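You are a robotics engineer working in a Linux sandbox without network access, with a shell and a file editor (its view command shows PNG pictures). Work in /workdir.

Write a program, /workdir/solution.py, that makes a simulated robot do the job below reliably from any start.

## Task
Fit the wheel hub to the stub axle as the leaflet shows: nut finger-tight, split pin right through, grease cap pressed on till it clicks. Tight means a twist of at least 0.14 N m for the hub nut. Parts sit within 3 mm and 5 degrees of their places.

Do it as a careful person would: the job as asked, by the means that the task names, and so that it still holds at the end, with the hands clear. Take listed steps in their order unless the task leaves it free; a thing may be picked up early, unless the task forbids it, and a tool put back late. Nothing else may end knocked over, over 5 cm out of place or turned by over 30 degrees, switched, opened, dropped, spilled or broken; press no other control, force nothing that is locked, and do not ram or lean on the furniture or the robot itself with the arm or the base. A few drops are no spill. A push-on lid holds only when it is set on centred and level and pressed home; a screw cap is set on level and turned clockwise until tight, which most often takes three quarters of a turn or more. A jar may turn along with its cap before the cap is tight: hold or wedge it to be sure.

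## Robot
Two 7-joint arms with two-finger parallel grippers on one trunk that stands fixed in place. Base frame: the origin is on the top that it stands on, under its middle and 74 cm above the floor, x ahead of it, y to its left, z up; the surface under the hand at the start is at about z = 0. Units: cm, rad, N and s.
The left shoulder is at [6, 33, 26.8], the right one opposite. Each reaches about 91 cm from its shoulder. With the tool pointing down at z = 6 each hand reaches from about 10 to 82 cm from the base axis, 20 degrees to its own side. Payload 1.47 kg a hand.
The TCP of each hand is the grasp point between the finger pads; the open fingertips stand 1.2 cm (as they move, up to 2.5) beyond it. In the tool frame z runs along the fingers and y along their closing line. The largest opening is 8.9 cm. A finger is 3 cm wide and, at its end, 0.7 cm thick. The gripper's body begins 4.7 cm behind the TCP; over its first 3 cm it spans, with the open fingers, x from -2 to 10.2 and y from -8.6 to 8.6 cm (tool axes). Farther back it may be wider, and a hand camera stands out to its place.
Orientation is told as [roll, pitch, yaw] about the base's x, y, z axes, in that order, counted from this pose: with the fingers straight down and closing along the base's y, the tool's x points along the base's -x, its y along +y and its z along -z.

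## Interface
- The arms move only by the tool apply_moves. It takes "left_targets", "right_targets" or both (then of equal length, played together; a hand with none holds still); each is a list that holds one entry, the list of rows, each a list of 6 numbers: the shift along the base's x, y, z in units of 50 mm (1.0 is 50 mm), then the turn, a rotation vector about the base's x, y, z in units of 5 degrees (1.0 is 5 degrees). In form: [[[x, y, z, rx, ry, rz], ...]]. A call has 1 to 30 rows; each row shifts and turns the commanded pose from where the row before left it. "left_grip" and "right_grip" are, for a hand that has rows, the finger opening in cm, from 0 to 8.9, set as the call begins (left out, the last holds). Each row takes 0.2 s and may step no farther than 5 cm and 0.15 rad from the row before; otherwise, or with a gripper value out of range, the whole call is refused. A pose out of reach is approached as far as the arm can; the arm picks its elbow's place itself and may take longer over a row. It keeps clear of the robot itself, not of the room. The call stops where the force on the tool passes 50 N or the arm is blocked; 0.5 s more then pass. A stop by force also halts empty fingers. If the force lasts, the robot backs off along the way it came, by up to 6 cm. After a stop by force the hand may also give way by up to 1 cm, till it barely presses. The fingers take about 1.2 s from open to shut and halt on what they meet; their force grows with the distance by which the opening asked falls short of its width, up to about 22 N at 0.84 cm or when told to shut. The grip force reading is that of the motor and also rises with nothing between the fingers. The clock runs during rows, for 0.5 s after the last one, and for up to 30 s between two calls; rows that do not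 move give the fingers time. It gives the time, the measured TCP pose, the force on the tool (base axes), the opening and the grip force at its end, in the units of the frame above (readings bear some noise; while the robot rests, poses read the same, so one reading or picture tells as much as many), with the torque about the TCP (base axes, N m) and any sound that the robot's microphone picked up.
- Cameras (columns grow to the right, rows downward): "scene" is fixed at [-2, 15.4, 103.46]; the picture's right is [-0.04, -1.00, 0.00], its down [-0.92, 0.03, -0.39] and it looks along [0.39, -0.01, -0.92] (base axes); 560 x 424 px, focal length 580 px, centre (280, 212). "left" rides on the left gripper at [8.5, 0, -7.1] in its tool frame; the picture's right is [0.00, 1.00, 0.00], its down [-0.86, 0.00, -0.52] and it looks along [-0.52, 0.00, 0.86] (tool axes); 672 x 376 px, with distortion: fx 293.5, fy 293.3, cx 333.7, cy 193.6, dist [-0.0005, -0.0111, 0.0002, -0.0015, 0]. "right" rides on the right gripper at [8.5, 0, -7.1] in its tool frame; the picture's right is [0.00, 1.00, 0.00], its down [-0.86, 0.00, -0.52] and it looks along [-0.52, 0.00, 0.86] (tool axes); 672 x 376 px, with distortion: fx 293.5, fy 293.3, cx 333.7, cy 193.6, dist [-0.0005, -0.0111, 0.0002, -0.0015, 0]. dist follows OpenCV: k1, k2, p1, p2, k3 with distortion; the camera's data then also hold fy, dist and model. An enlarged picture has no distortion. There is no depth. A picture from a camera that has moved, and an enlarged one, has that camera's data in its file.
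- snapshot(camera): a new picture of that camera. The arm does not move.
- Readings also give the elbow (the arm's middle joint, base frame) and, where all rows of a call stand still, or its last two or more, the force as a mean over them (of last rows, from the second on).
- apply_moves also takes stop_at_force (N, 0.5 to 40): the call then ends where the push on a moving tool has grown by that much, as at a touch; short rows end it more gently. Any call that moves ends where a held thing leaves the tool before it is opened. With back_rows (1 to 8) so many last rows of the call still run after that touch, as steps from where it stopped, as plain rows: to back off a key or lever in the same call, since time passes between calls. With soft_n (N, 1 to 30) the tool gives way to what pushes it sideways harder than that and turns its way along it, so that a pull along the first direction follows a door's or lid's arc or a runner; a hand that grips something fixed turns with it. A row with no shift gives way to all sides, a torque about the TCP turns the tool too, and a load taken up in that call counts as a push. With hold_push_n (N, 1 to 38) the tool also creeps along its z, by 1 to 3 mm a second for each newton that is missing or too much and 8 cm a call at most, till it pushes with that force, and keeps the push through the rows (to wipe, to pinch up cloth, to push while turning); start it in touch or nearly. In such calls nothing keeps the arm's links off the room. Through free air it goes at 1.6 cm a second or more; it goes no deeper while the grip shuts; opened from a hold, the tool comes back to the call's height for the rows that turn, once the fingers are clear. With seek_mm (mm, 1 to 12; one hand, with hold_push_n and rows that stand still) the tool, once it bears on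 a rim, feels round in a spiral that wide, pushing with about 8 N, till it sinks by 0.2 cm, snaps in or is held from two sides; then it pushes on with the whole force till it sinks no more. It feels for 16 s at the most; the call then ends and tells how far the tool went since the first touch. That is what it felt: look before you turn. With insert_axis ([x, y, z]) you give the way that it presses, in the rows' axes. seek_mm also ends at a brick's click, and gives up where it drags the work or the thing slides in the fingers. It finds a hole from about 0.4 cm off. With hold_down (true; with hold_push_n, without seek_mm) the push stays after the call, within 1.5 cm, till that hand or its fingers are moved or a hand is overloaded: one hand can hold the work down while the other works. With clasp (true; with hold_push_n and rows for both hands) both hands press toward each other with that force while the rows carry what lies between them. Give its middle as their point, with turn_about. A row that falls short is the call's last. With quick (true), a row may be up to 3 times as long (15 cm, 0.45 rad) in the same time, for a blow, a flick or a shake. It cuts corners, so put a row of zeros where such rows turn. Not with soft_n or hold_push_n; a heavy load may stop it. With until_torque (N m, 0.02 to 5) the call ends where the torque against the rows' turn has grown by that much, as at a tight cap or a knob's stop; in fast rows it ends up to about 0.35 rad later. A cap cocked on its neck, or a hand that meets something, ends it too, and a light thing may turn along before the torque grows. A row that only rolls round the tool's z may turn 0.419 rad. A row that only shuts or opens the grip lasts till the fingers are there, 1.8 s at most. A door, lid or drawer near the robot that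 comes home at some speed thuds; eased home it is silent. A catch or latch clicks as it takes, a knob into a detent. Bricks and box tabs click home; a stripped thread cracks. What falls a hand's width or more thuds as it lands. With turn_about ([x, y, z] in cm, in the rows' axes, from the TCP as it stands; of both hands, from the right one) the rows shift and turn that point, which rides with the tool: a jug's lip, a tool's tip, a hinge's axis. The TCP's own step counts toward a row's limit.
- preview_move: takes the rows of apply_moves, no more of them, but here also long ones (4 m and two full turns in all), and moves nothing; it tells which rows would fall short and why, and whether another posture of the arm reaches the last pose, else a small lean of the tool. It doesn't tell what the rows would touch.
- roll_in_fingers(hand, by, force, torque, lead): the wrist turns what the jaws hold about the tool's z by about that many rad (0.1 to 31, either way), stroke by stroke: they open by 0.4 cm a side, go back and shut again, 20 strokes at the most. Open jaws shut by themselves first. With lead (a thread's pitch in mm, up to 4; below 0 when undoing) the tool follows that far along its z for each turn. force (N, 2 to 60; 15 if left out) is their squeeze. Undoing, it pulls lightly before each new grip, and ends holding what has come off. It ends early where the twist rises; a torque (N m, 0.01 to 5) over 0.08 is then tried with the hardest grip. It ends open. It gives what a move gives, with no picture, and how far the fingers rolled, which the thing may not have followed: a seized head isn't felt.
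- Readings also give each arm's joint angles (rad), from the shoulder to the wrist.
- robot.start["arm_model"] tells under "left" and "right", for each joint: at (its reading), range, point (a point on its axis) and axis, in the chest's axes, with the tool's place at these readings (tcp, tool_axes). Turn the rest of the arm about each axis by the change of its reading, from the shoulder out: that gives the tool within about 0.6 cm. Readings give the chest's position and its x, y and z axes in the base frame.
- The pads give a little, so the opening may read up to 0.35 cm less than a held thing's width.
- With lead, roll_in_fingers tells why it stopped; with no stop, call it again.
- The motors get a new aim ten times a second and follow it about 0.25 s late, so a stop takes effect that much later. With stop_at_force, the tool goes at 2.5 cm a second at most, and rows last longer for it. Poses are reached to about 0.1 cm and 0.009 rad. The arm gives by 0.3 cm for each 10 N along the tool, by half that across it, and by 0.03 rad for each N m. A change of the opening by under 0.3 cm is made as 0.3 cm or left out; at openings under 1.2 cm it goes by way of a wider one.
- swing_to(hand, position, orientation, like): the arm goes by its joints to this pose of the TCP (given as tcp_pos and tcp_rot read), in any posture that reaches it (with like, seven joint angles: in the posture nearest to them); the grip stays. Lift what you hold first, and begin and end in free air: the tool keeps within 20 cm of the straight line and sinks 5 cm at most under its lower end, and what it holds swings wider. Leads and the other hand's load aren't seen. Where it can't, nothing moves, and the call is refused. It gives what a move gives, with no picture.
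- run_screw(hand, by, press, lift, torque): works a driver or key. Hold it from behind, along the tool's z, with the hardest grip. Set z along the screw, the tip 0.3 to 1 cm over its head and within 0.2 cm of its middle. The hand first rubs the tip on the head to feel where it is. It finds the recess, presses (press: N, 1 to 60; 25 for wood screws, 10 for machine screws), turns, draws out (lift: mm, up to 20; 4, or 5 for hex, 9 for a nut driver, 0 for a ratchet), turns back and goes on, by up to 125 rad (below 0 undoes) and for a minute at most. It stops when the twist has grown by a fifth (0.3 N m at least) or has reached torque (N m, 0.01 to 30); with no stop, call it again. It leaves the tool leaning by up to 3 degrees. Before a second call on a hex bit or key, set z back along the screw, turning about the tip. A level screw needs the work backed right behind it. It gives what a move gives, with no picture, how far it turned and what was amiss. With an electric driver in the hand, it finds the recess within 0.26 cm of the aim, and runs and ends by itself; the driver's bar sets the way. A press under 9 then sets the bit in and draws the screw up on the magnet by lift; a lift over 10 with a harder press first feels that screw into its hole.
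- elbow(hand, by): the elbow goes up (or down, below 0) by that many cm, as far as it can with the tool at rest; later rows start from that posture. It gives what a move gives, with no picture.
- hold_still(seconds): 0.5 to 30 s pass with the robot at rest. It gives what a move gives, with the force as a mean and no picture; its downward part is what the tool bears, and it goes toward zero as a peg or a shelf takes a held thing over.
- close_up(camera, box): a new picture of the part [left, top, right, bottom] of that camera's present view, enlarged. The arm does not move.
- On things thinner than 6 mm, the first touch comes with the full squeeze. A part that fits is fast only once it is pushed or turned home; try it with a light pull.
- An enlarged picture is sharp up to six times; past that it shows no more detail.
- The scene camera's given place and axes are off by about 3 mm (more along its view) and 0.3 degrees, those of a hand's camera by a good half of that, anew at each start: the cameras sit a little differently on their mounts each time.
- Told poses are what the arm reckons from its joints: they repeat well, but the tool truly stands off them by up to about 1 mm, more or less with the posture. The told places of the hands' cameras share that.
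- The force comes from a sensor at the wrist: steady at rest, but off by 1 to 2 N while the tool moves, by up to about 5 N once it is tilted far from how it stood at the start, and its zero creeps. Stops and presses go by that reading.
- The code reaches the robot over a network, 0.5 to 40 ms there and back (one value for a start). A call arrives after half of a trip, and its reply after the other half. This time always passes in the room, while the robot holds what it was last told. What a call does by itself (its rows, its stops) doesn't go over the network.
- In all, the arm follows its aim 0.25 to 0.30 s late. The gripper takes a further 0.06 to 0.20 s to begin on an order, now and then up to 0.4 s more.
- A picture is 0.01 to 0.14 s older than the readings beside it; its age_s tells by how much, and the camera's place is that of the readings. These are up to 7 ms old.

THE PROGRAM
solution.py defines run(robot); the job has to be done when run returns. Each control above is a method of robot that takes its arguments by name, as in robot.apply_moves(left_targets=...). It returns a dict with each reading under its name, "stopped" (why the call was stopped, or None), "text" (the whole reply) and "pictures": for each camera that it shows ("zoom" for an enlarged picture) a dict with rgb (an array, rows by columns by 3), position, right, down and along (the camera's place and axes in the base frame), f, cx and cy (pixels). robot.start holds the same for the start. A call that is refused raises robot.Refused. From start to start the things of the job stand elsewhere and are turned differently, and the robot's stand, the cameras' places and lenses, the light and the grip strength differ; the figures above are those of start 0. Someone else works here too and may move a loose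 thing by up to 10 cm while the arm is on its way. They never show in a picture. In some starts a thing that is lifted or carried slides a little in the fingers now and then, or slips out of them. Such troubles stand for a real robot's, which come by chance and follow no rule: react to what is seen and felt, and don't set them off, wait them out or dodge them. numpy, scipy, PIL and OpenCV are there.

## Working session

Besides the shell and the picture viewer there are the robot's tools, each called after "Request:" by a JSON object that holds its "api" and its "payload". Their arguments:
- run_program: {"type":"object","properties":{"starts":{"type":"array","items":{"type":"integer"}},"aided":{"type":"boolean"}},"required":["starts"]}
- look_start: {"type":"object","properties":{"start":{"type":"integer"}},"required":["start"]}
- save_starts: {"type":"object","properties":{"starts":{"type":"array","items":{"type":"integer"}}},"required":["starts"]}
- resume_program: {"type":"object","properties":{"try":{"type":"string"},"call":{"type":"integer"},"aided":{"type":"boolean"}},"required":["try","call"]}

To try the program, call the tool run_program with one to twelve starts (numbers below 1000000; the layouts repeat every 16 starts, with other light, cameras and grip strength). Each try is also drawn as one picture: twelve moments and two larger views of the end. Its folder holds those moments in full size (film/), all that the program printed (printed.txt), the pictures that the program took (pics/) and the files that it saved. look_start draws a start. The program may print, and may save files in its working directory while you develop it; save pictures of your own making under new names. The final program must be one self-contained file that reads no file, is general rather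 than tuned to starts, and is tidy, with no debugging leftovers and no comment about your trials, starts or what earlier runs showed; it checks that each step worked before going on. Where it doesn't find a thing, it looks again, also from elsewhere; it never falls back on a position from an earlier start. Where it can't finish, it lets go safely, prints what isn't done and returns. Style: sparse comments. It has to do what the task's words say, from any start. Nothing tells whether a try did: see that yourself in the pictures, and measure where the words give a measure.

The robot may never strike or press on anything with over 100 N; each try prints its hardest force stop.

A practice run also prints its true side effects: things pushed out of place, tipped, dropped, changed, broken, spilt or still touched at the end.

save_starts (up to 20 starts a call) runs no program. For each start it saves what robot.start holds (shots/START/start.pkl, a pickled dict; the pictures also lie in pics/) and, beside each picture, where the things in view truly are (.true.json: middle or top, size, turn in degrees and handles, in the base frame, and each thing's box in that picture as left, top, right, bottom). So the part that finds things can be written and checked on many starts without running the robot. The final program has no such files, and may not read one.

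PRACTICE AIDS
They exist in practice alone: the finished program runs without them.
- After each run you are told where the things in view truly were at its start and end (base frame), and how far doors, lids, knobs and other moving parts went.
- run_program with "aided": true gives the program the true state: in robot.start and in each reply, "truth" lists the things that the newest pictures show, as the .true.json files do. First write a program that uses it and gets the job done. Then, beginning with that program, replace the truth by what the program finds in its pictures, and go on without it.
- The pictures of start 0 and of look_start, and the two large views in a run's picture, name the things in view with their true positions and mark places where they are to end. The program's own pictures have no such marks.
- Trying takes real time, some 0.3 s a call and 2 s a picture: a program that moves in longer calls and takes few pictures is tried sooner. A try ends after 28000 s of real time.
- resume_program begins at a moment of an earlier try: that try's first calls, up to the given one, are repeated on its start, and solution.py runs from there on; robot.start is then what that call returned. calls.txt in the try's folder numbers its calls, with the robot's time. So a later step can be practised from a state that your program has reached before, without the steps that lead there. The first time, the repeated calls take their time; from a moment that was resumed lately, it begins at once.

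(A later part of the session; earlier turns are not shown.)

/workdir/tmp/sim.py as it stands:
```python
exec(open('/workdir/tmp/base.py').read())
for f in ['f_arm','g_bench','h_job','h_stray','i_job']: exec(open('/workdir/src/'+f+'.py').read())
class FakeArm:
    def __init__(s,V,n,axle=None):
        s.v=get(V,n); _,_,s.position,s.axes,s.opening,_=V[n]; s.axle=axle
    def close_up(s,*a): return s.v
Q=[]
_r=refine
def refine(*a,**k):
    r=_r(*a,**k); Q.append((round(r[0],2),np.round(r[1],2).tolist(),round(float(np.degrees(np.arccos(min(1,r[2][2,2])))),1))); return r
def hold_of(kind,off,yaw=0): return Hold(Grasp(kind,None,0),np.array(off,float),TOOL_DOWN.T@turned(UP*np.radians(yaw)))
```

```bash
cd /workdir; dev/rl 052_start74 249 900 170 | grep -v "^ *[0-9.]* #" | grep -v "turn_up\|carry_to" | head -30; echo; dev/rl 052_start91 291 1100 170 | grep -v "^ *[0-9.]* #" | grep -v "turn_up\|carry_to" | head -24
```

```text
 249.2 HACK DROP small bearing way 4/14
 249.2 !! slide_on : hack small bearing p[30.38 0.19 19.88] F[-0.5 -0.1 -0.6] o5.04 g0.1
 284.3 track_down -> <small bearing [30.07 1.3 1.56] 60.9 q0.48 t171> #195 TRUE [30.1,1.3,0.7] z[0.0,1.4] yaw 68.0 tilt 180
 284.3 plan_snatch -> <right [29.28 1.13 2.46] [7.99 0.] w3.9 [0. 0.]> 
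 352.9 set_down #208 at [29.28 1.13 2.59] [7.99 -0.]
 394.2 track_down -> <small bearing [30.25 1.3 1.55] -49.8 q0.43 t173> #233 TRUE [30.1,1.3,0.7] z[0.0,1.4] yaw 68.0 tilt 180
 394.2 plan_snatch -> <right [29.13 1.51 2.45] [-14.96 0.] w3.9 [0. 0.]> 
 394.2 plan_shove -> <right [33.04 1.27 3.] [90. 0.] w0.0 [-5.5 0.]> 
 426.4 shove -> [24.66 1.27 0.86] #243p[28.05 1.23 10.12] F[-0.8 0.4 0.1] o0.0 g18.1
 454.1 track_down -> <small bearing [25.08 1.43 1.56] -5.3 q0.47 t174> #258 TRUE [25.0,1.3,0.7] z[0.0,1.4] yaw 68.0 tilt 180
 454.1 plan_snatch -> <right [25.07 1.3 2.45] [87.85 0.] w3.9 [0. 0.]> 
 527.4 set_down #274 at [25.07 1.3 2.49] [87.85 0.]
 555.3 track_down -> <small bearing [25.14 1.45 1.52] -25.8 q0.45 t173> #289 TRUE [25.0,1.4,0.7] z[0.0,1.4] yaw 68.0 tilt 180
 555.3 plan_snatch -> <right [25.04 1.32 2.42] [34.59 0.] w3.9 [0. 0.]> 
 555.3 plan_shove -> <right [26.53 3.89 3.] [-30. 0.] w0.0 [-2.75 -4.76]> 
 580.0 shove -> [22.34 -3.38 0.83] #298p[24.08 -0.34 10.11] F[-0.3 0.1 -0.2] o0.0 g21.2
 612.9 track_down -> <small bearing [22.58 -2.9 1.53] 18.2 q0.47 t175> #314 TRUE [22.6,-3.0,0.7] z[0.0,1.4] yaw 68.0 tilt 180
 612.9 plan_snatch -> <right [22.6 -3.02 2.42] [-261.05 0.] w3.9 [0. 0.]> 
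 686.5 set_down #330 at [22.6 -3.02 2.47] [-261.05 -0.]
 714.4 track_down -> <small bearing [22.68 -2.89 1.57] -63.8 q0.46 t172> #347 TRUE [22.5,-3.0,0.7] z[0.0,1.4] yaw 68.0 tilt 180
 714.4 plan_snatch -> <right [22.53 -2.97 2.47] [29.19 0.] w3.9 [0. 0.]> 
 714.4 plan_shove -> <right [24.63 -0.9 3.] [-45. 0.] w0.0 [-3.89 -3.89]> 
 739.6 shove -> [18.71 -6.82 0.88] #356p[21.3 -4.25 10.11] F[-0.3 0. -0.9] o0.0 g23.3
 771.1 track_down -> <small bearing [19.18 -6.29 1.56] -14.6 q0.48 t173> #371 TRUE [19.0,-6.4,0.7] z[0.0,1.4] yaw 67.0 tilt 180
 771.1 plan_snatch -> <right [19.08 -6.42 2.46] [25. 0.] w3.9 [0. 0.]> 
 839.1 set_down #384 at [19.08 -6.42 2.53] [25. 0.]
 873.9 track_down -> <small bearing [19.21 -6.37 1.55] -46.9 q0.48 t172> #400 TRUE [19.1,-6.5,0.7] z[0.0,1.4] yaw 67.0 tilt 180
 873.9 plan_snatch -> <right [19.08 -6.48 2.45] [-5.69 0.] w3.9 [0. 0.]> 
 873.9 plan_shove -> <right [21.94 -5.68 3.] [-75. 0.] w0.0 [-5.31 -1.42]> 
 899.5 shove -> [13.83 -7.86 0.86] #409p[17.16 -6.88 10.14] F[-0.3 0.3 -0.8] o0.0 g23.0

 291.3 HACK DROP small bearing way 6/13
 291.3 !! slide_on : hack small bearing p[34.44 -6.58 19.88] F[0.6 -0.4 -0.1] o4.96 g0.1
 335.4 track_down -> <small bearing [26.82 9.67 1.51] 92.0 q0.45 t172> #218 TRUE [26.9,9.7,0.7] z[0.0,1.4] yaw -37.0 tilt 180
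 335.4 plan_snatch -> <right [27.01 9.7 2.4] [-170.47 0.] w3.9 [0. 0.]> 
 403.5 set_down #231 at [27.01 9.7 2.58] [-170.47 0.]
 645.9 track_down -> <small bearing [26.97 9.77 1.55] -18.1 q0.50 t173> #335 TRUE [26.9,9.7,0.7] z[0.0,1.4] yaw -37.0 tilt 180
 645.9 plan_snatch -> <right [26.84 9.68 2.44] [32.13 0.] w3.9 [0. 0.]> 
 645.9 plan_shove -> <right [29.8 8.05 3.] [-120. 0.] w0.0 [-4.76 2.75]> 
 673.0 shove -> [22.14 12.47 0.85] #344p[25.5 10.42 9.99] F[0.1 -0.2 0.6] o0.0 g17.3
 909.9 track_down -> <small bearing [22.34 12.39 1.51] -136.6 q0.47 t174> #434 TRUE [22.4,12.4,0.7] z[0.0,1.4] yaw -39.0 tilt 180
 909.9 plan_snatch -> <right [22.46 12.44 2.41] [-158.65 0.] w3.9 [0. 0.]> 
 979.9 set_down #447 at [22.46 12.44 2.49] [-158.65 0.]
```

```bash
cd /workdir && dev/lg 052_start91 403 646 150 | grep fit_stray; grep -h "carry_to_open" runs/052*/log.txt | cut -c1-70 | head -30; cat tmp/st.py | head -20
```

```text
 431.3 fit_stray -> <small bearing [54.86 -36.14 0.75] -19.4 q0.16 t19> #247 n3 at [56.55 -34.79 1.] span 1.6
 449.4 fit_stray -> <small bearing [53.46 -36.1 2.11] 57.0 q0.10 t131> #257 n3 at [52.2 -37.63 1.] span 1.2
 468.7 fit_stray -> <small bearing [58.5 -38.4 2.87] -24.1 q0.10 t89> #269 n3 at [56.91 -40.03 1.] span 1.7
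 492.1 fit_stray -> <small bearing [33.58 -12.4 6.] 0.0 q0.00> #281 n3 at [33.58 -12.4 6.] span 4.5
 528.7 fit_stray -> <small bearing [39.95 -12.39 6.] 0.0 q0.00> #295 n3 at [39.95 -12.39 6.] span 4.5
 564.7 fit_stray -> <small bearing [33.59 -18.76 6.] 0.0 q0.00> #308 n3 at [33.59 -18.76 6.] span 4.5
 599.1 fit_stray -> <small bearing [39.96 -18.75 6.] 0.0 q0.00> #318 n3 at [39.96 -18.75 6.] span 4.5
 645.9 fit_stray -> <small bearing [26.97 9.77 1.55] -18.1 q0.50 t173> #335 n3 at [26.98 9.51 1.] span 3.1
 130.2 carry_to_open -> [ 21.53 -21.1    0.36] #77
 205.8 carry_to_open -> [ 21.5  -21.18   0.36] #109
 352.9 carry_to_open -> [30.18  1.28  1.  ] #208
 527.4 carry_to_open -> [25.08  1.36  0.9 ] #274
 686.5 carry_to_open -> [22.59 -2.96  0.88] #330
 839.1 carry_to_open -> [19.13 -6.36  0.94] #384
 999.8 carry_to_open -> [14.28 -7.64  0.95] #444
1153.2 carry_to_open -> [ 13.27 -11.94   0.83] #499
 403.5 carry_to_open -> [26.92  9.69  0.99] #231
 979.9 carry_to_open -> [22.41 12.42  0.9 ] #447
1567.2 carry_to_open -> [25.93 16.07  0.97] #666
 481.6 carry_to_open -> [ 34.37 -36.45   1.39] #300
 123.9 carry_to_open -> [ 14.65 -14.11   0.37] #76
 176.5 carry_to_open -> [21.48 26.32  0.35] #105
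 258.0 carry_to_open -> [21.45 26.35  0.36] #143
1082.7 carry_to_open -> [ 45.57 -35.72   0.44] #565
 737.8 carry_to_open -> [ 33.86 -27.86   0.94] #460
 131.2 carry_to_open -> [14.53 24.82  0.36] #77
 213.0 carry_to_open -> [14.44 24.87  0.37] #114
exec(open('/workdir/tmp/sim.py').read())
_src=open('/workdir/dev/log.py').read()
exec(_src[_src.index('def dec('):_src.index('def dump(')])
def state_of(run,name):
    f=glob.glob(f'/workdir/runs/{run}*/state_*{name}*.txt')[0]
    d=dec(eval(open(f).read())); job=Job.__new__(Job); d.pop('n'); job.arms=[]
    for e in d.pop('A'):
        a=Arm.__new__(Arm); a.__dict__.update(e); a.lens['rgb']=np.zeros((376,672,3),np.uint8); job.arms.append(a)
    job.arm=job.arms[d.pop('i')]; job.__dict__.update(d); return job
```

```bash
cd /workdir && wc -l src/*.py && cat src/h_stray.py
```

```text
    87 src/a_geom.py
   227 src/b_view.py
   216 src/c_parts.py
   114 src/d_find.py
   103 src/d_stray.py
   108 src/e_room.py
   228 src/f_arm.py
   216 src/g_bench.py
   314 src/h_job.py
   301 src/h_stray.py
   322 src/i_job.py
  2236 total


# ---------------------------------------------------------------- parts that have got away

RIB_PAIR, RIB_PAIR_WIDTH, SHOVE = 3.25, 2.9, 5.5


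@dataclass
class Reach:
    """A pose of the tool at a part that lies askew, where the fingers either shut on it or begin a stroke that shoves it."""
    position: np.ndarray
    axes: np.ndarray
    width: float = 0.0
    opening: float = 0.0
    stroke: tuple = (0.0, 0.0, 0.0)
    arm: Arm = None

    def resembles(self, other):
        return np.linalg.norm(self.position - other.position) < 1.2 and np.linalg.norm(turn_between(self.axes, other.axes)) < 0.4


def height_of_tips(reach):
    return (reach.position[2] + hand_points([reach.width]) @ reach.axes[2]).min()


def snatches(thing):
    """The ways to take the thing as it lies, with the closing line level, each with what speaks against it."""
    kind = thing.kind
    waist, leans = thing.foot + thing.axes @ at_height(kind.centre, kind.waist), (0, 0.3, -0.3, 0.6, -0.6)
    if kind in (LARGE, SMALL) and flat(thing.up) < 0.25 and waist[2] < thing.centre[2]:
        for way in product(np.arange(0, 2 * PI, PI / 12), (-0.65, 0.65), (1, -1)):
            yield 6 * (kind is SMALL), Reach(*WallGrasp(kind, None, *way).pose(thing), WallGrasp.width, WallGrasp.opening)
        waist, leans = waist + 0.17 * UP, leans[:3 * (kind is SMALL)]
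    width = 2 * np.interp(kind.waist, *np.transpose(kind.profile)[::-1])
    length = thing.axes[:, 0 if kind is PIN else 2]
    shifts = (0, 1.0, -1.0, 2.0, -2.0)[:5 if kind is PIN else 3]
    for turn, lean, shift, depth in product(np.arange(0, 2 * PI, PI / 12), leans, shifts, (0.7, 0.4, 0.15)):
        axes, askew = tool_axes(bearing(length) + turn, lean), abs(np.sin(turn)) * flat(length)
        if askew < 0.27:
            position = waist + axes @ [shift, 0, depth - tip_reach(width)]
            yield 8 * askew + 0.7 * abs(shift) + 0.4 / depth + abs(lean), Reach(position, axes, width, width + 1.3)


def shoves(thing, way):
    """The ways to push the thing that way with the shut fingertips, each with what speaks against it."""
    body, fingers = convex(thing.hull), hand_points([0])[len(HAND_BODY):]
    heights = [height for height in (0.08, 0.55, 1.45) if height < thing.hull[:, 2].max() - 0.15]
    endwise = 3 * abs(way @ thing.axes[:, 0]) * (thing.kind is PIN)
    for quarter, lean, height, aside in product(range(4), (0, 0.5, -0.5), heights, (0, 0.6, -0.6)):
        axes = tool_axes(bearing(way) + quarter * PI / 2, lean)
        points = fingers @ axes.T
        tips = points[points[:, 2] < points[:, 2].min() + 0.1].mean(0)
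        far_back = at_height(thing.centre + aside * np.cross(UP, way) - 15 * way, height) - tips
        run = min(body.entries(far_back + points - rise * axes[:, 2], way, 0.4).min() for rise in (0, 1.5))
        if run < 15:
            cost = 2 * abs(lean) + 2 * abs(aside) + 2 * abs(height - 0.55) + (quarter % 2 == 0) + endwise
            yield cost, Reach(far_back + run * way, axes, stroke=SHOVE * way)


def ways_down(thing, snatch):
    """The tool's axes in which the snatched thing can be set down, best first: upright, or else on its side."""
    kind, (yaw, lean) = thing.kind, yaw_and_lean(snatch.axes)
    hand = np.vstack([hand_points([snatch.width]), HAND_BODY * [1.15, 1, 1]])
    load = (thing.hull - snatch.position) @ snatch.axes
    ways = []
    for end in np.arange(-1.2, 0.8, 0.1):
        turn = turned(heading(yaw + PI / 2) * (lean - end))
        axes, upright = turn @ snatch.axes, (turn @ thing.up)[2]
        tilt = np.arccos(np.clip(upright if kind.underside else abs(upright), -1, 1))
        fall = (load @ axes[2]).min() - (hand @ axes[2]).min()
        if fall < 0.5:
            ways.append(((2 * tilt if tilt < 0.8 else 3 + 6 * abs(tilt - kind.on_side)) + 3 * max(fall, 0) + 0.5 * abs(end), axes))
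    return sorted(ways, key=lambda way: way[0])


def crowding(gap):
    return np.interp(gap, [-0.7, -0.3, 0, 0.4, 1.5], [25, 10, 3, 0.8, 0], left=np.inf)


class Rescue(Handling):
    """Finding a part again, and standing it upright on the bench."""

    def take(self, kind, tried):
        if kind not in self.loose:
            self.recover(kind)
        hold = self.pick(kind, tried)
        if kind is SEAL and hold.grasp.lean and sum(grasp.lean != 0 for grasp in tried) < 3:
            # once round the axle the rubber springs back, and a slanted grip would lose it
            self.last_seen = self.carry_to_open([self.arm.aim_axes])
            return self.take(kind, tried)
        return hold

    def recover(self, kind):
        near, self.last_seen = self.arm.position if self.last_seen is None else self.last_seen, None
        tried, before, in_vain = [], None, 0
        for _ in range(8):
            thing, view = self.track_down(kind, near, wary=in_vain > 2)
            standing, near = recognise(view, kind, thing.centre - thing.axes @ kind.centre * (kind is PIN), 0.6), thing.centre
            level = abs(thing.axes[2, 0]) < 0.14 and flat(thing.up) < 0.6 if kind is PIN else thing.up[2] > 0.985
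            if level and standing.quality > 0.38 and np.linalg.norm(standing.centre - thing.centre) < 0.5:
                if self.plan_grasp(standing, []):
                    self.loose[kind] = standing
                    return
            in_vain += before is not None and abs(flat(thing.up) - flat(before.up)) < 0.2
            before = thing
            remedy = self.remedy(thing, tried, in_vain)
            try:
                near = remedy()
            except Trouble:
                self.put_back()
        raise Lost(f"the {kind.name} could not be stood upright")

    def remedy(self, thing, tried, in_vain):
        """A step that brings the thing nearer to standing in the open, and gives the place where it should be then."""
        if clearance(thing.centre[None] - 0.6 * UP, self.rest) < 0 and in_vain % 3 == 2 * (thing.kind is not PIN):
            return partial(self.tip_rest, thing)
        snatch = self.plan_snatch(thing, tried)
        shove = (snatch is None or in_vain % 2) and self.plan_shove(thing, tried)
        if not (snatch or shove):
            raise Lost(f"there is no room to take the {thing.kind.name}")
        tried.append(shove or snatch)
        return partial(self.shove if shove else self.turn_up, thing, tried[-1])

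    def suspects(self, near):
        """Places where a stray may lie, each with its span and the heights of what would bear it."""
        seen = []
        for count, _ in enumerate(self.tour(near)):
            for place, size in sorted(self.odd_patches([]), key=lambda patch: flat(patch[0] - near)):
                if all(flat(place - other) + size > span + 1 for other, span in seen):
                    seen.append((place, size))
                    yield place, size + 0.5, (0.3,)
            if count == 1:
                for place in sorted((self.axle + 4.5 * heading(self.hole + k * PI / 2) + 6 * UP for k in range(4)),
                                    key=lambda place: flat(place - near)):
                    yield place, 4.5, (1.5, 5.0, 8.7)

    def track_down(self, kind, near, wary):
        """The part in its pose, and a view of it. Unless wary, a faint likeness will do where something plainly lies."""
        known, sights = (self.stack, self.loose_solids() + self.room[:-1] + [arm.column for arm in self.arms]), []
        for place, span, grounds in self.suspects(near):
            views = self.views_of(place, span + kind.radius)
            thing = fit_stray(views, kind, place, span, grounds, *known) if views[1:] else Thing(kind, place)
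            if thing.quality > 0.25 and flat(thing.centre - self.axle) > 1:
                if thing.quality > 0.43 or not wary and np.linalg.norm(thing.centre - place) < 2:
                    return thing, views[0]
                sights.append((thing, views[0]))
        if not sights:
            raise Lost(f"the {kind.name} was not found")
        return max(sights, key=lambda sight: sight[0].quality)

    def views_of(self, place, half):
        """Close pictures of the place from up to three sides."""
        arm, solids, points = self.arm, self.obstacles(self.arm), hand_points([WIDE_OPEN])
        poses = []
        for roll, height in product(np.linspace(-2.6, 2.6, 14), (19, 25, 32)):
            yaw = arm.outward_yaw(place) - roll
            position, axes = at_height(place - 0.15 * (height - place[2]) * heading(yaw), height), tool_axes(yaw)
            camera = position + axes @ arm.mount[0]
            if arm.can_take(position, axes) and arm.clearance(position, axes, points, solids) > 1:
                hidden = any(solid.hides(camera, place[None] + 2.5 * UP)[0] for solid in self.room + self.stack)
                poses.append((0.04 * height + 2 * hidden, yaw, position, axes))
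        chosen, views = [], []
        for _ in range(min(3, len(poses))):
            chosen.append(min(poses, key=lambda pose: pose[0] + sum(np.cos(pose[1] - other[1]) for other in chosen)))
        for _, _, position, axes in chosen:
            with suppress(HeldUp):
                self.travel(position, axes, WIDE_OPEN)
                views.append(arm.close_up(place, half))
        return views

    def choose(self, ways, tried):
        """The best of the reaches for either arm, if there is room for one."""
        ways = [(cost + 4 * sum(reach.resembles(other) for other in tried), reach) for cost, reach in ways]
        least, chosen = np.inf, None
        for arm in (self.arm, self.other(self.arm)):
            solids = self.obstacles(arm)
            for cost, reach in sorted(ways, key=lambda way: way[0]):
                cost += 8 * (arm is not self.arm)
                places = np.vstack([reach.position - np.outer([0, 1.5, 4, HOVER], reach.axes[:, 2]), reach.position + reach.stroke])
                if cost < least and all(arm.can_take(place, reach.axes) for place in places[[0, 3, 4]]):
                    points = hand_points([reach.opening, reach.width])
                    cost += arm.strain(reach.position, reach.axes)
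                    cost += crowding(min(arm.clearance(place, reach.axes, points, solids) for place in places))
                    if cost < least:
                        least, chosen = cost, replace(reach, arm=arm)
        return chosen

    def plan_snatch(self, thing, tried):
        ways = [(cost + down, snatch) for cost, snatch in snatches(thing) if height_of_tips(snatch) > -0.12
                for down, _ in ways_down(thing, snatch)[:1]]
        return self.choose(ways, tried)

    def plan_shove(self, thing, tried):
        solids, ways = self.obstacles(self.arm), []
        for way in map(heading, np.arange(0, 2 * PI, PI / 12)):
            room = [clearance(thing.hull + run * way, solids + MAST_FITTINGS + [self.arm.column]) for run in np.linspace(0, SHOVE, 6)]
            on_bench = min(flat(spot - thing.centre - SHOVE * way) for spot in self.bare_spots)
            if min(room) > min(room[0], 0) - 0.1 and room[-1] > min(room[0] + 1, 3) and on_bench < 10:
                ways += [(cost + 1.5 * max(0, 5 - room[-1]) + 0.2 * on_bench, shove) for cost, shove in shoves(thing, way)]
        return self.choose(ways, tried)

    def shove(self, thing, reach):
        arm, down = reach.arm, reach.axes[:, 2]
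        self.use(arm)
        self.travel(reach.position - HOVER * down, reach.axes, 0)
        arm.move(reach.position, step=0.2, stop_at_force=3)
        if (reach.position - arm.position) @ down < 0.5:
            arm.shift(0.05 * UP * bool(arm.stopped))
            arm.shift(reach.stroke, step=0.3, stop_at_force=6)
            arm.shift(-0.1 * reach.stroke)
        arm.shift(-HOVER * down, step=1.0)
        return thing.centre + reach.stroke

    def free_place(self, axes, centre):
        """The tool's pose, tilted like the axes, that suits best for setting down a load with that centre."""
        arm, points = self.arm, hand_points([6.0])
        solids = self.obstacles(arm) + MAST_FITTINGS + [arm.column]
        spots = [(0.03 * flat(spot - arm.aim) + 0.8 * max(0, 9 - clearance(spot[None], solids)), spot) for spot in self.bare_spots]
        least, chosen = 8, None
        for cost, spot in sorted(spots, key=lambda entry: entry[0]):
            for spin in np.arange(0, 2 * PI, PI / 6) * (cost < least):
                spun = turned(UP * spin) @ axes
                position, yaw = at_height(spot - spun @ centre, 3.5), yaw_and_lean(spun)[0]
                poses = [(position, spun), (position + HOVER * UP, spun), (position - HOVER * spun[:, 2], spun)]
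                poses += [(spot + 2 * UP - 2 * again[:, 2], again) for again in (tool_axes(yaw), tool_axes(yaw, 0.6))]
                if cost < least and all(arm.can_take(*pose) for pose in poses):
                    total = cost + max(arm.strain(*pose) + crowding(arm.clearance(*pose, points, solids) - 1) for pose in poses)
                    if total < least:
                        least, chosen = total, (position, spun)
        return chosen

    def seize(self, snatch, squeeze):
        """Feels down to the pose, shuts the fingers there and lifts."""
        arm, down = self.arm, snatch.axes[:, 2]
        draw_in = tip_reach(snatch.width) - tip_reach(snatch.opening) + 0.1
        self.travel(snatch.position - HOVER * down, snatch.axes, snatch.opening)
        arm.move(snatch.position + draw_in * down, step=0.2, stop_at_force=3)
        if (snatch.position - arm.position) @ down > 0.5:
            arm.move(snatch.position - HOVER * down)
            raise Trouble("the fingers did not get round the part")
        arm.shift(-draw_in * down)
        arm.grip(squeeze)
        self.way_back = arm.aim, arm.aim_axes, snatch.opening

    def set_down(self, position, opening):
        arm = self.arm
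        arm.move(position - 0.4 * UP, step=0.2, stop_at_force=2.5)
        arm.play([np.zeros(6)] * 3, opening)
        self.way_back, self.load = None, np.zeros((0, 3))
        arm.shift(-HOVER * arm.aim_axes[:, 2], step=1.0)

    def carry_to_open(self, attitudes):
        """Sets the load down at a free place, with the tool tilted like the first of the attitudes that there is room for."""
        centre, (*origin, opening) = self.load.mean(0), self.way_back
        position, axes = next(filter(None, (self.free_place(axes, centre) for axes in attitudes)), origin)
        position = at_height(position, -(np.vstack([self.load, hand_points([self.arm.opening])]) @ axes[2]).min())
        self.travel(position + HOVER * UP, axes)
        self.set_down(position, opening)
        return position + axes @ centre

    def turn_up(self, thing, snatch):
        """Takes the thing to a free place and sets it down as nearly upright as the wrist allows."""
        self.use(snatch.arm)
        self.seize(snatch, thing.kind.squeeze)
        self.load = (thing.hull - snatch.position) @ snatch.axes
        if not (self.arm.holding() and self.arm.shift(-HOVER * snatch.axes[:, 2], step=1.0, stop_at_force=10)):
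            raise Trouble(f"the {thing.kind.name} could not be lifted")
        return self.carry_to_open(axes for _, axes in ways_down(thing, snatch))

    def tip_rest(self, thing):
        """Takes the parts rest by two of its ribs, lets the thing slide off on to the bench, and sets the rest back."""
        arm, points = self.arm, hand_points([RIB_PAIR_WIDTH + 1.6])
        solids = self.room + self.stack + self.loose_solids(under=RIB_TOP / 2)
        middle, along = self.rest_pose
        side = -np.sign((thing.centre - middle) @ along)

        def poses(middle, yaw, lean):
            position = middle + side * RIB_PAIR * along + (0.85 + tip_reach(RIB_PAIR_WIDTH)) * UP
            slide, tipped = -np.sign(lean) * heading(yaw), tool_axes(yaw, lean)
            edge = at_height(position + 2.2 * slide, 0)
            above = edge + 0.3 * UP + tipped @ tool_axes(yaw).T @ (position - edge)
            return [(position, tool_axes(yaw)), (position + 2 * UP + 8 * slide, tool_axes(yaw)), (above + 8 * slide, tipped),
                    (above, tipped), (position + 2 * UP, tool_axes(yaw))]

        def cost(way):
            ahead = middle - np.sign(way[1]) * np.outer([5, 8, 11], heading(way[0]))
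            room = clearance(np.vstack([ahead + k * along for k in (-4, 0, 4)]), solids)
            return max(50 * (not arm.can_take(*pose)) + arm.strain(*pose) + crowding(arm.clearance(*pose, points, solids))
                       for pose in poses(middle, *way)) + 3 * max(0, 3 - room) - abs(way[1])

        way = min(product(bearing(along) + np.array([PI, -PI]) / 2, (-0.9, -0.7, 0.65)), key=cost)
        position, axes = poses(middle, *way)[0]
        self.travel(position + 12 * UP, axes, WIDE_OPEN)
        self.note_rest(arm.close_up(middle, 5.5))
        (position, axes), *tipping = poses(self.rest_pose[0], *way)
        self.seize(Reach(position, axes, RIB_PAIR_WIDTH, RIB_PAIR_WIDTH + 1.6), 0)
        arm.shift(2 * UP, step=0.5)
        for pose in tipping:
            arm.move(*pose, step=0.7)
        self.set_down(position + 0.3 * UP, RIB_PAIR_WIDTH + 1.6)
        return tipping[2][0]
```

```bash
cd /workdir && cat tmp/st.py && cat dev/log.py && cat dev/hack_drop.py && cat mk.sh && ls runs 2>/dev/null | tail -5; ls
```

```text
exec(open('/workdir/tmp/sim.py').read())
_src=open('/workdir/dev/log.py').read()
exec(_src[_src.index('def dec('):_src.index('def dump(')])
def state_of(run,name):
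    f=glob.glob(f'/workdir/runs/{run}*/state_*{name}*.txt')[0]
    d=dec(eval(open(f).read())); job=Job.__new__(Job); d.pop('n'); job.arms=[]
    for e in d.pop('A'):
        a=Arm.__new__(Arm); a.__dict__.update(e); a.lens['rgb']=np.zeros((376,672,3),np.uint8); job.arms.append(a)
    job.arm=job.arms[d.pop('i')]; job.__dict__.update(d); return job


import pickle,functools,traceback
np.set_printoptions(precision=2,suppress=True,linewidth=200)
LOG=open('log.txt','w'); JOB=[None]; VIEWS=[]; TRUE={}
def L(*a): print(f"{JOB[0].arm.readings.get('time_s',0):6.1f}" if JOB[0] else '',*a,file=LOG,flush=True)
def short(x):
    if isinstance(x,Kind): return x.name
    if isinstance(x,Thing): return f'<{x.kind.name} {x.foot} {np.degrees(x.yaw):.1f} q{x.quality:.2f}'+(f' t{np.degrees(np.linalg.norm(x.tilt)):.0f}>' if np.linalg.norm(x.tilt)>0.01 else '>')
    if isinstance(x,Grasp): return f'<{x.arm.side}{" WALL"*x.by_wall} turn {np.degrees(x.turn):.0f} lean {x.lean} shift {x.shift}>'
    if isinstance(x,Hold): return f'<hold {x.offset} pitch {np.degrees(np.arctan2(x.axes[0,2],-x.axes[2,2])):.1f} yaw {np.degrees(np.arctan2(x.axes[1,0],-x.axes[0,0])):.1f}>'
    if isinstance(x,Reach): return f'<{x.arm and x.arm.side} {x.position} {np.degrees(yaw_and_lean(x.axes))} w{x.width:.1f} {np.array(x.stroke)[:2]}>'
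    if isinstance(x,Arm): return x.side
    if isinstance(x,View): return ''
    if isinstance(x,(tuple,list)): return ' '.join(short(y) for y in x)
    if isinstance(x,float): return f'{x:.2f}'
    return str(x)
def state(a=None):
    a=a or JOB[0].arm; return f"p{a.position} F{a.reading('ft_force')} Mz{a.reading('moment')[2]} o{a.opening} g{a.reading('finger_force')}"
def true(kind):
    key={'grease seal':'seal','large bearing':'large','small bearing':'small','bearing spacer':'spacer'}.get(kind.name,kind.name)
    return ' '.join(f"TRUE {t['centre']} z{t['foot_top_z']} yaw {t['yaw']} tilt {t['tilt']}" for n,t in TRUE.items() if key in n)
def spy(owner,name,extra=None):
    f=getattr(owner,name) if owner else globals()[name]
    @functools.wraps(f)
    def g(*a,**k):
        try: r=f(*a,**k)
        except Trouble as e:
            if not getattr(e,'told',0): L('TROUBLE in',name,':',e,state()); print('TROUBLE',JOB[0].arm.readings.get('time_s'),e); e.told=1
            raise
        if extra is not False: L(name,'->',short(r),extra(*a) if extra else '')
        return r
    setattr(owner,name,g) if owner else globals().__setitem__(name,g)
_init=Job.__init__
class Tap:
    def __init__(s,r): s.r=r; s.start=r.start; s.Refused=r.Refused; s.n=0
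    def __getattr__(s,n):
        def call(**k):
            s.n+=1
            try: r=getattr(s.r,n)(**k)
            except s.Refused as e: L('   refused',n,str(e)[:200]); raise
            t=r.get('truth') or []
            for x in (t['things'] if isinstance(t,dict) else t): TRUE[x['name']]=x
            odd=[l[:150] for l in r['text'].split('\n') if any(w in l for w in('heard','out of reach','stopped','left the','slip'))]
            side='left' if 'left_targets' in k or k.get('hand')=='left' else 'right'
            if odd: L(f'   #{s.n}',n,r.get(side+'_tcp_pos'),'F',r.get(side+'_ft_force'),[o.replace('the force on the tool changed by as much as was asked','touch').split('; the comm')[0] for o in odd])
            return r
        return call
def init(s,robot): _init(s,Tap(robot)); JOB[0]=s
Job.__init__=init
_cu=Arm.close_up
def cu(s,*a):
    v=_cu(s,*a); VIEWS.append((s.robot.n,s.bench,s.position,s.axes,s.opening,{k:x for k,x in v.__dict__.items() if k not in('tint','bare','smoothed','rgb','blue','light')})); pickle.dump(VIEWS,open('views.pkl','wb')); return v
Arm.close_up=cu
Q=[]
_rf=refine
def refine(*a,**k):
    r=_rf(*a,**k); Q.append((r[0],r[1],np.degrees(np.arccos(min(1,r[2][2,2]))))); return r
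def qs():
    if not Q: return ''
    f=lambda q:f'{q[0]:.2f}{q[1]}t{q[2]:.0f}'
    s='A'+f(Q[0])+(' B'+f(max(Q[1:],key=lambda q:q[0])) if Q[1:] else ''); Q.clear(); return s
N=lambda: f'#{JOB[0].arm.robot.n}'
spy(Bench,'calibrate',lambda s:f'{s.arm.side} {s.arm.axle} {np.degrees(s.hole):.1f} {s.arm.mount_error*[1,1,1,100,100,100]}')
spy(Bench,'look_round',lambda s:f'{N()} missing {[k.name for k in s.to_fit if k not in s.loose]}')
spy(Bench,'note',lambda s,t:N()+short(t))
for n in('travel','touch'): spy(Bench,n,False)
for n in('recover','take','seize'): spy(Job,n,False)
spy(Job,'carry_to_open',lambda *a:N()); spy(Job,'plan_shove'); spy(Job,'shove',lambda *a:N()+state()); spy(Job,'track_down',lambda s,k,n:N()+' '+true(k)); spy(None,'fit_stray',lambda v,k,p,sp,*a:f'{N()} n{len(v)} at {p} span {sp:.1f}')
spy(Job,'plan_snatch'); spy(Job,'turn_up',lambda *a:N()+state()); spy(Job,'tip_rest',lambda *a:N()+state()); spy(Job,'set_down',lambda s,p,o:f'{N()} at {p} {np.degrees(yaw_and_lean(s.arm.aim_axes))}')
spy(Bench,'get_free',lambda s:state()+str(s.arm.reading('joint angles'))); spy(Job,'retake',lambda *a:state())
spy(Job,'plan_grasp'); spy(Job,'approach',lambda s,k,t:N()+' '+true(k)); spy(Job,'pick',lambda *a:state())
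spy(None,'measure_hold',lambda a,v,h:f'{N()} {qs()} o{a.opening} g{a.reading("finger_force")} was {h.offset} '+true(h.kind))
spy(None,'axle_in',lambda v,a:f'from {a}')
spy(Job,'lower',lambda s,h,y:f'foot {h.foot(s.arm)-s.arm.axle} '+state())
spy(Job,'on_axle',lambda s,k,z:f'{N()} {qs()} '+true(k)); spy(Job,'nip_up',lambda *a:state()); spy(Job,'put_back',lambda s:N())
for n in('slide_on','tighten','fit_nut','fit_cap','bring','check_hold'): spy(Job,n,False)
spy(Job,'pin_in_hole',lambda s:N()+qs()+true(PIN)); spy(Job,'fit_pin',False); spy(Job,'insert_pin',lambda *a:state())
for n in('press_down','nudge','push'): spy(Job,n,lambda *a:N())
spy(Job,'fit',lambda s,k:f'======== {k.name} {N()}')

def enc(x):
    if isinstance(x,Kind): return ('@kind',x.name)
    if isinstance(x,Thing): return ('@thing',enc(x.kind),x.foot.tolist(),float(x.yaw),float(x.quality),[float(t) for t in x.tilt])
    if isinstance(x,Solid): return ('@solid',x.normals.tolist(),x.offsets.tolist())
    if isinstance(x,np.ndarray): return ('@arr',x.tolist(),x.shape)
    if isinstance(x,dict): return ('@dict',[(enc(k),enc(v)) for k,v in x.items()])
    if isinstance(x,(list,tuple)): return ('@list',[enc(y) for y in x])
    return x.item() if isinstance(x,np.generic) else x
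def dec(x):
    if not isinstance(x,tuple): return x
    t=x[0]
    if t=='@kind': return next(k for k in ORDER if k.name==x[1])
    if t=='@thing': return Thing(dec(x[1]),np.array(x[2]),*x[3:])
    if t=='@solid': return Solid(np.array(x[1]),np.array(x[2]))
    if t=='@arr': return np.array(x[1]).reshape(x[2])
    if t=='@dict': return {dec(k):dec(v) for k,v in x[1]}
    return [dec(y) for y in x[1]]
def dump(job,name):
    d={k:v for k,v in job.__dict__.items() if k not in('arms','arm')}; d['i']=job.arms.index(job.arm); d['n']=job.arm.robot.n; d['A']=[]
    for a in job.arms:
        e={k:v for k,v in a.__dict__.items() if k not in('robot','readings','lens')}; e['lens']={k:v for k,v in a.lens.items() if k!='rgb'}
        e['readings']={k:v for k,v in a.readings.items() if k not in('pictures','truth')}; d['A'].append(e)
    open(f'state_{name}.txt','w').write(repr(enc(d)))
def restore(robot,text):
    d=dec(eval(text)); job=Job.__new__(Job); tap=Tap(robot); tap.n=d.pop('n'); job.arms=[]
    for e in d.pop('A'):
        a=Arm.__new__(Arm); a.__dict__.update(e); a.robot=tap; a.lens['rgb']=np.zeros((376,672,3),np.uint8); job.arms.append(a)
    job.arm=job.arms[d.pop('i')]; job.__dict__.update(d); JOB[0]=job; return job
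_fit=Job.fit
def fit_(s,k):
    dump(s,k.name.split()[-2]+k.name.split()[-1]); L('state',k.name,N()); return _fit(s,k)
Job.fit=fit_
_run=run
def run(robot):
    try: _run(robot)
    except Exception as e:
        L('CRASH',traceback.format_exc()[-900:]); print('CRASH',repr(e)[:100])
CAP_S=[1800]
_tg=Tap.__getattr__
def tg(s,n):
    if JOB[0] and JOB[0].arm.readings.get('time_s',0)>CAP_S[0]: raise RuntimeError('time cap')
    return _tg(s,n)
Tap.__getattr__=tg
def truth_of(kind):
    key={'grease seal':'seal','large bearing':'large','small bearing':'small','bearing spacer':'spacer'}.get(kind.name,kind.name)
    return next((t for n,t in TRUE.items() if key in n),None)
def resync(job,robot):
    for a in job.arms: a.readings=robot.start; a.aim,a.aim_axes=a.position,a.axes
    CAP_S[0]=robot.start['time_s']+1500
_pw=Bench.plan_way
def pw(s,p,ax,pts,so):
    r=_pw(s,p,ax,pts,so)
    if r[0]<0.3: L(f'tight way gap {r[0]:.1f} start {s.arm.clearance(*r[1][0],pts,so):.1f}',s.arm.side,s.arm.aim,'->',p)
    return r
Bench.plan_way=pw

_bring=Job.bring; DONE=set(); RNG=[]
def bring(s,hold,place,yaws):
    kind,arm=hold.kind,s.arm
    if not RNG: RNG.append(np.random.default_rng(int(abs(arm.axle[0])*1e5)%100000))
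    rng=RNG[0]; first=kind not in DONE; DONE.add(kind)
    if first and rng.random()<{SEAL:0,LARGE:.1,SPACER:.05,HUB:0,NUT:.1,PIN:.6,WASHER:.5}.get(kind,.3):
        yaw=min(yaws,key=lambda y:yaws[y]+s.awkwardness(*hold.tool_pose(place(y),y)))
        _,way=s.plan_way(*hold.tool_pose(place(yaw),yaw),np.vstack([hand_points([arm.opening]),s.load]),s.obstacles(arm))
        u=rng.random(); g=min(8.9,kind.width+1.0)
        with suppress(Dropped):
            if u<(0.4 if kind in(PIN,WASHER) else 0.15): phase='lift'; arm.shift(0.5*UP,grip=g)
            elif u<(0.6 if kind in(PIN,WASHER) else 0.3): phase='rise'; arm.move(at_height(arm.aim,way[0][0][2]),grip=g)
            else:
                arm.move(at_height(arm.aim,way[0][0][2])); k=int(rng.integers(0,max(1,len(way)-3))); phase=f'way {k}/{len(way)}'
                if k: arm.follow(way[1:k+1])
                arm.follow(way[k+1:k+4],grip=g)
        L('HACK DROP',kind.name,phase); raise Dropped('hack '+kind.name)
    return _bring(s,hold,place,yaws)
Job.bring=bring
#!/bin/bash
cd /workdir; cat src/*.py "$@" > solution.py; python3 -c "import ast;ast.parse(open('solution.py').read())"
052_start94
052_start95
052_start96
052_start97
052_start99
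dev
mk.sh
pics
runs
shots
solution.py
src
src_bak1
src_bak2
src_bak3
src_bak4
src_bak5
start0
tmp
```

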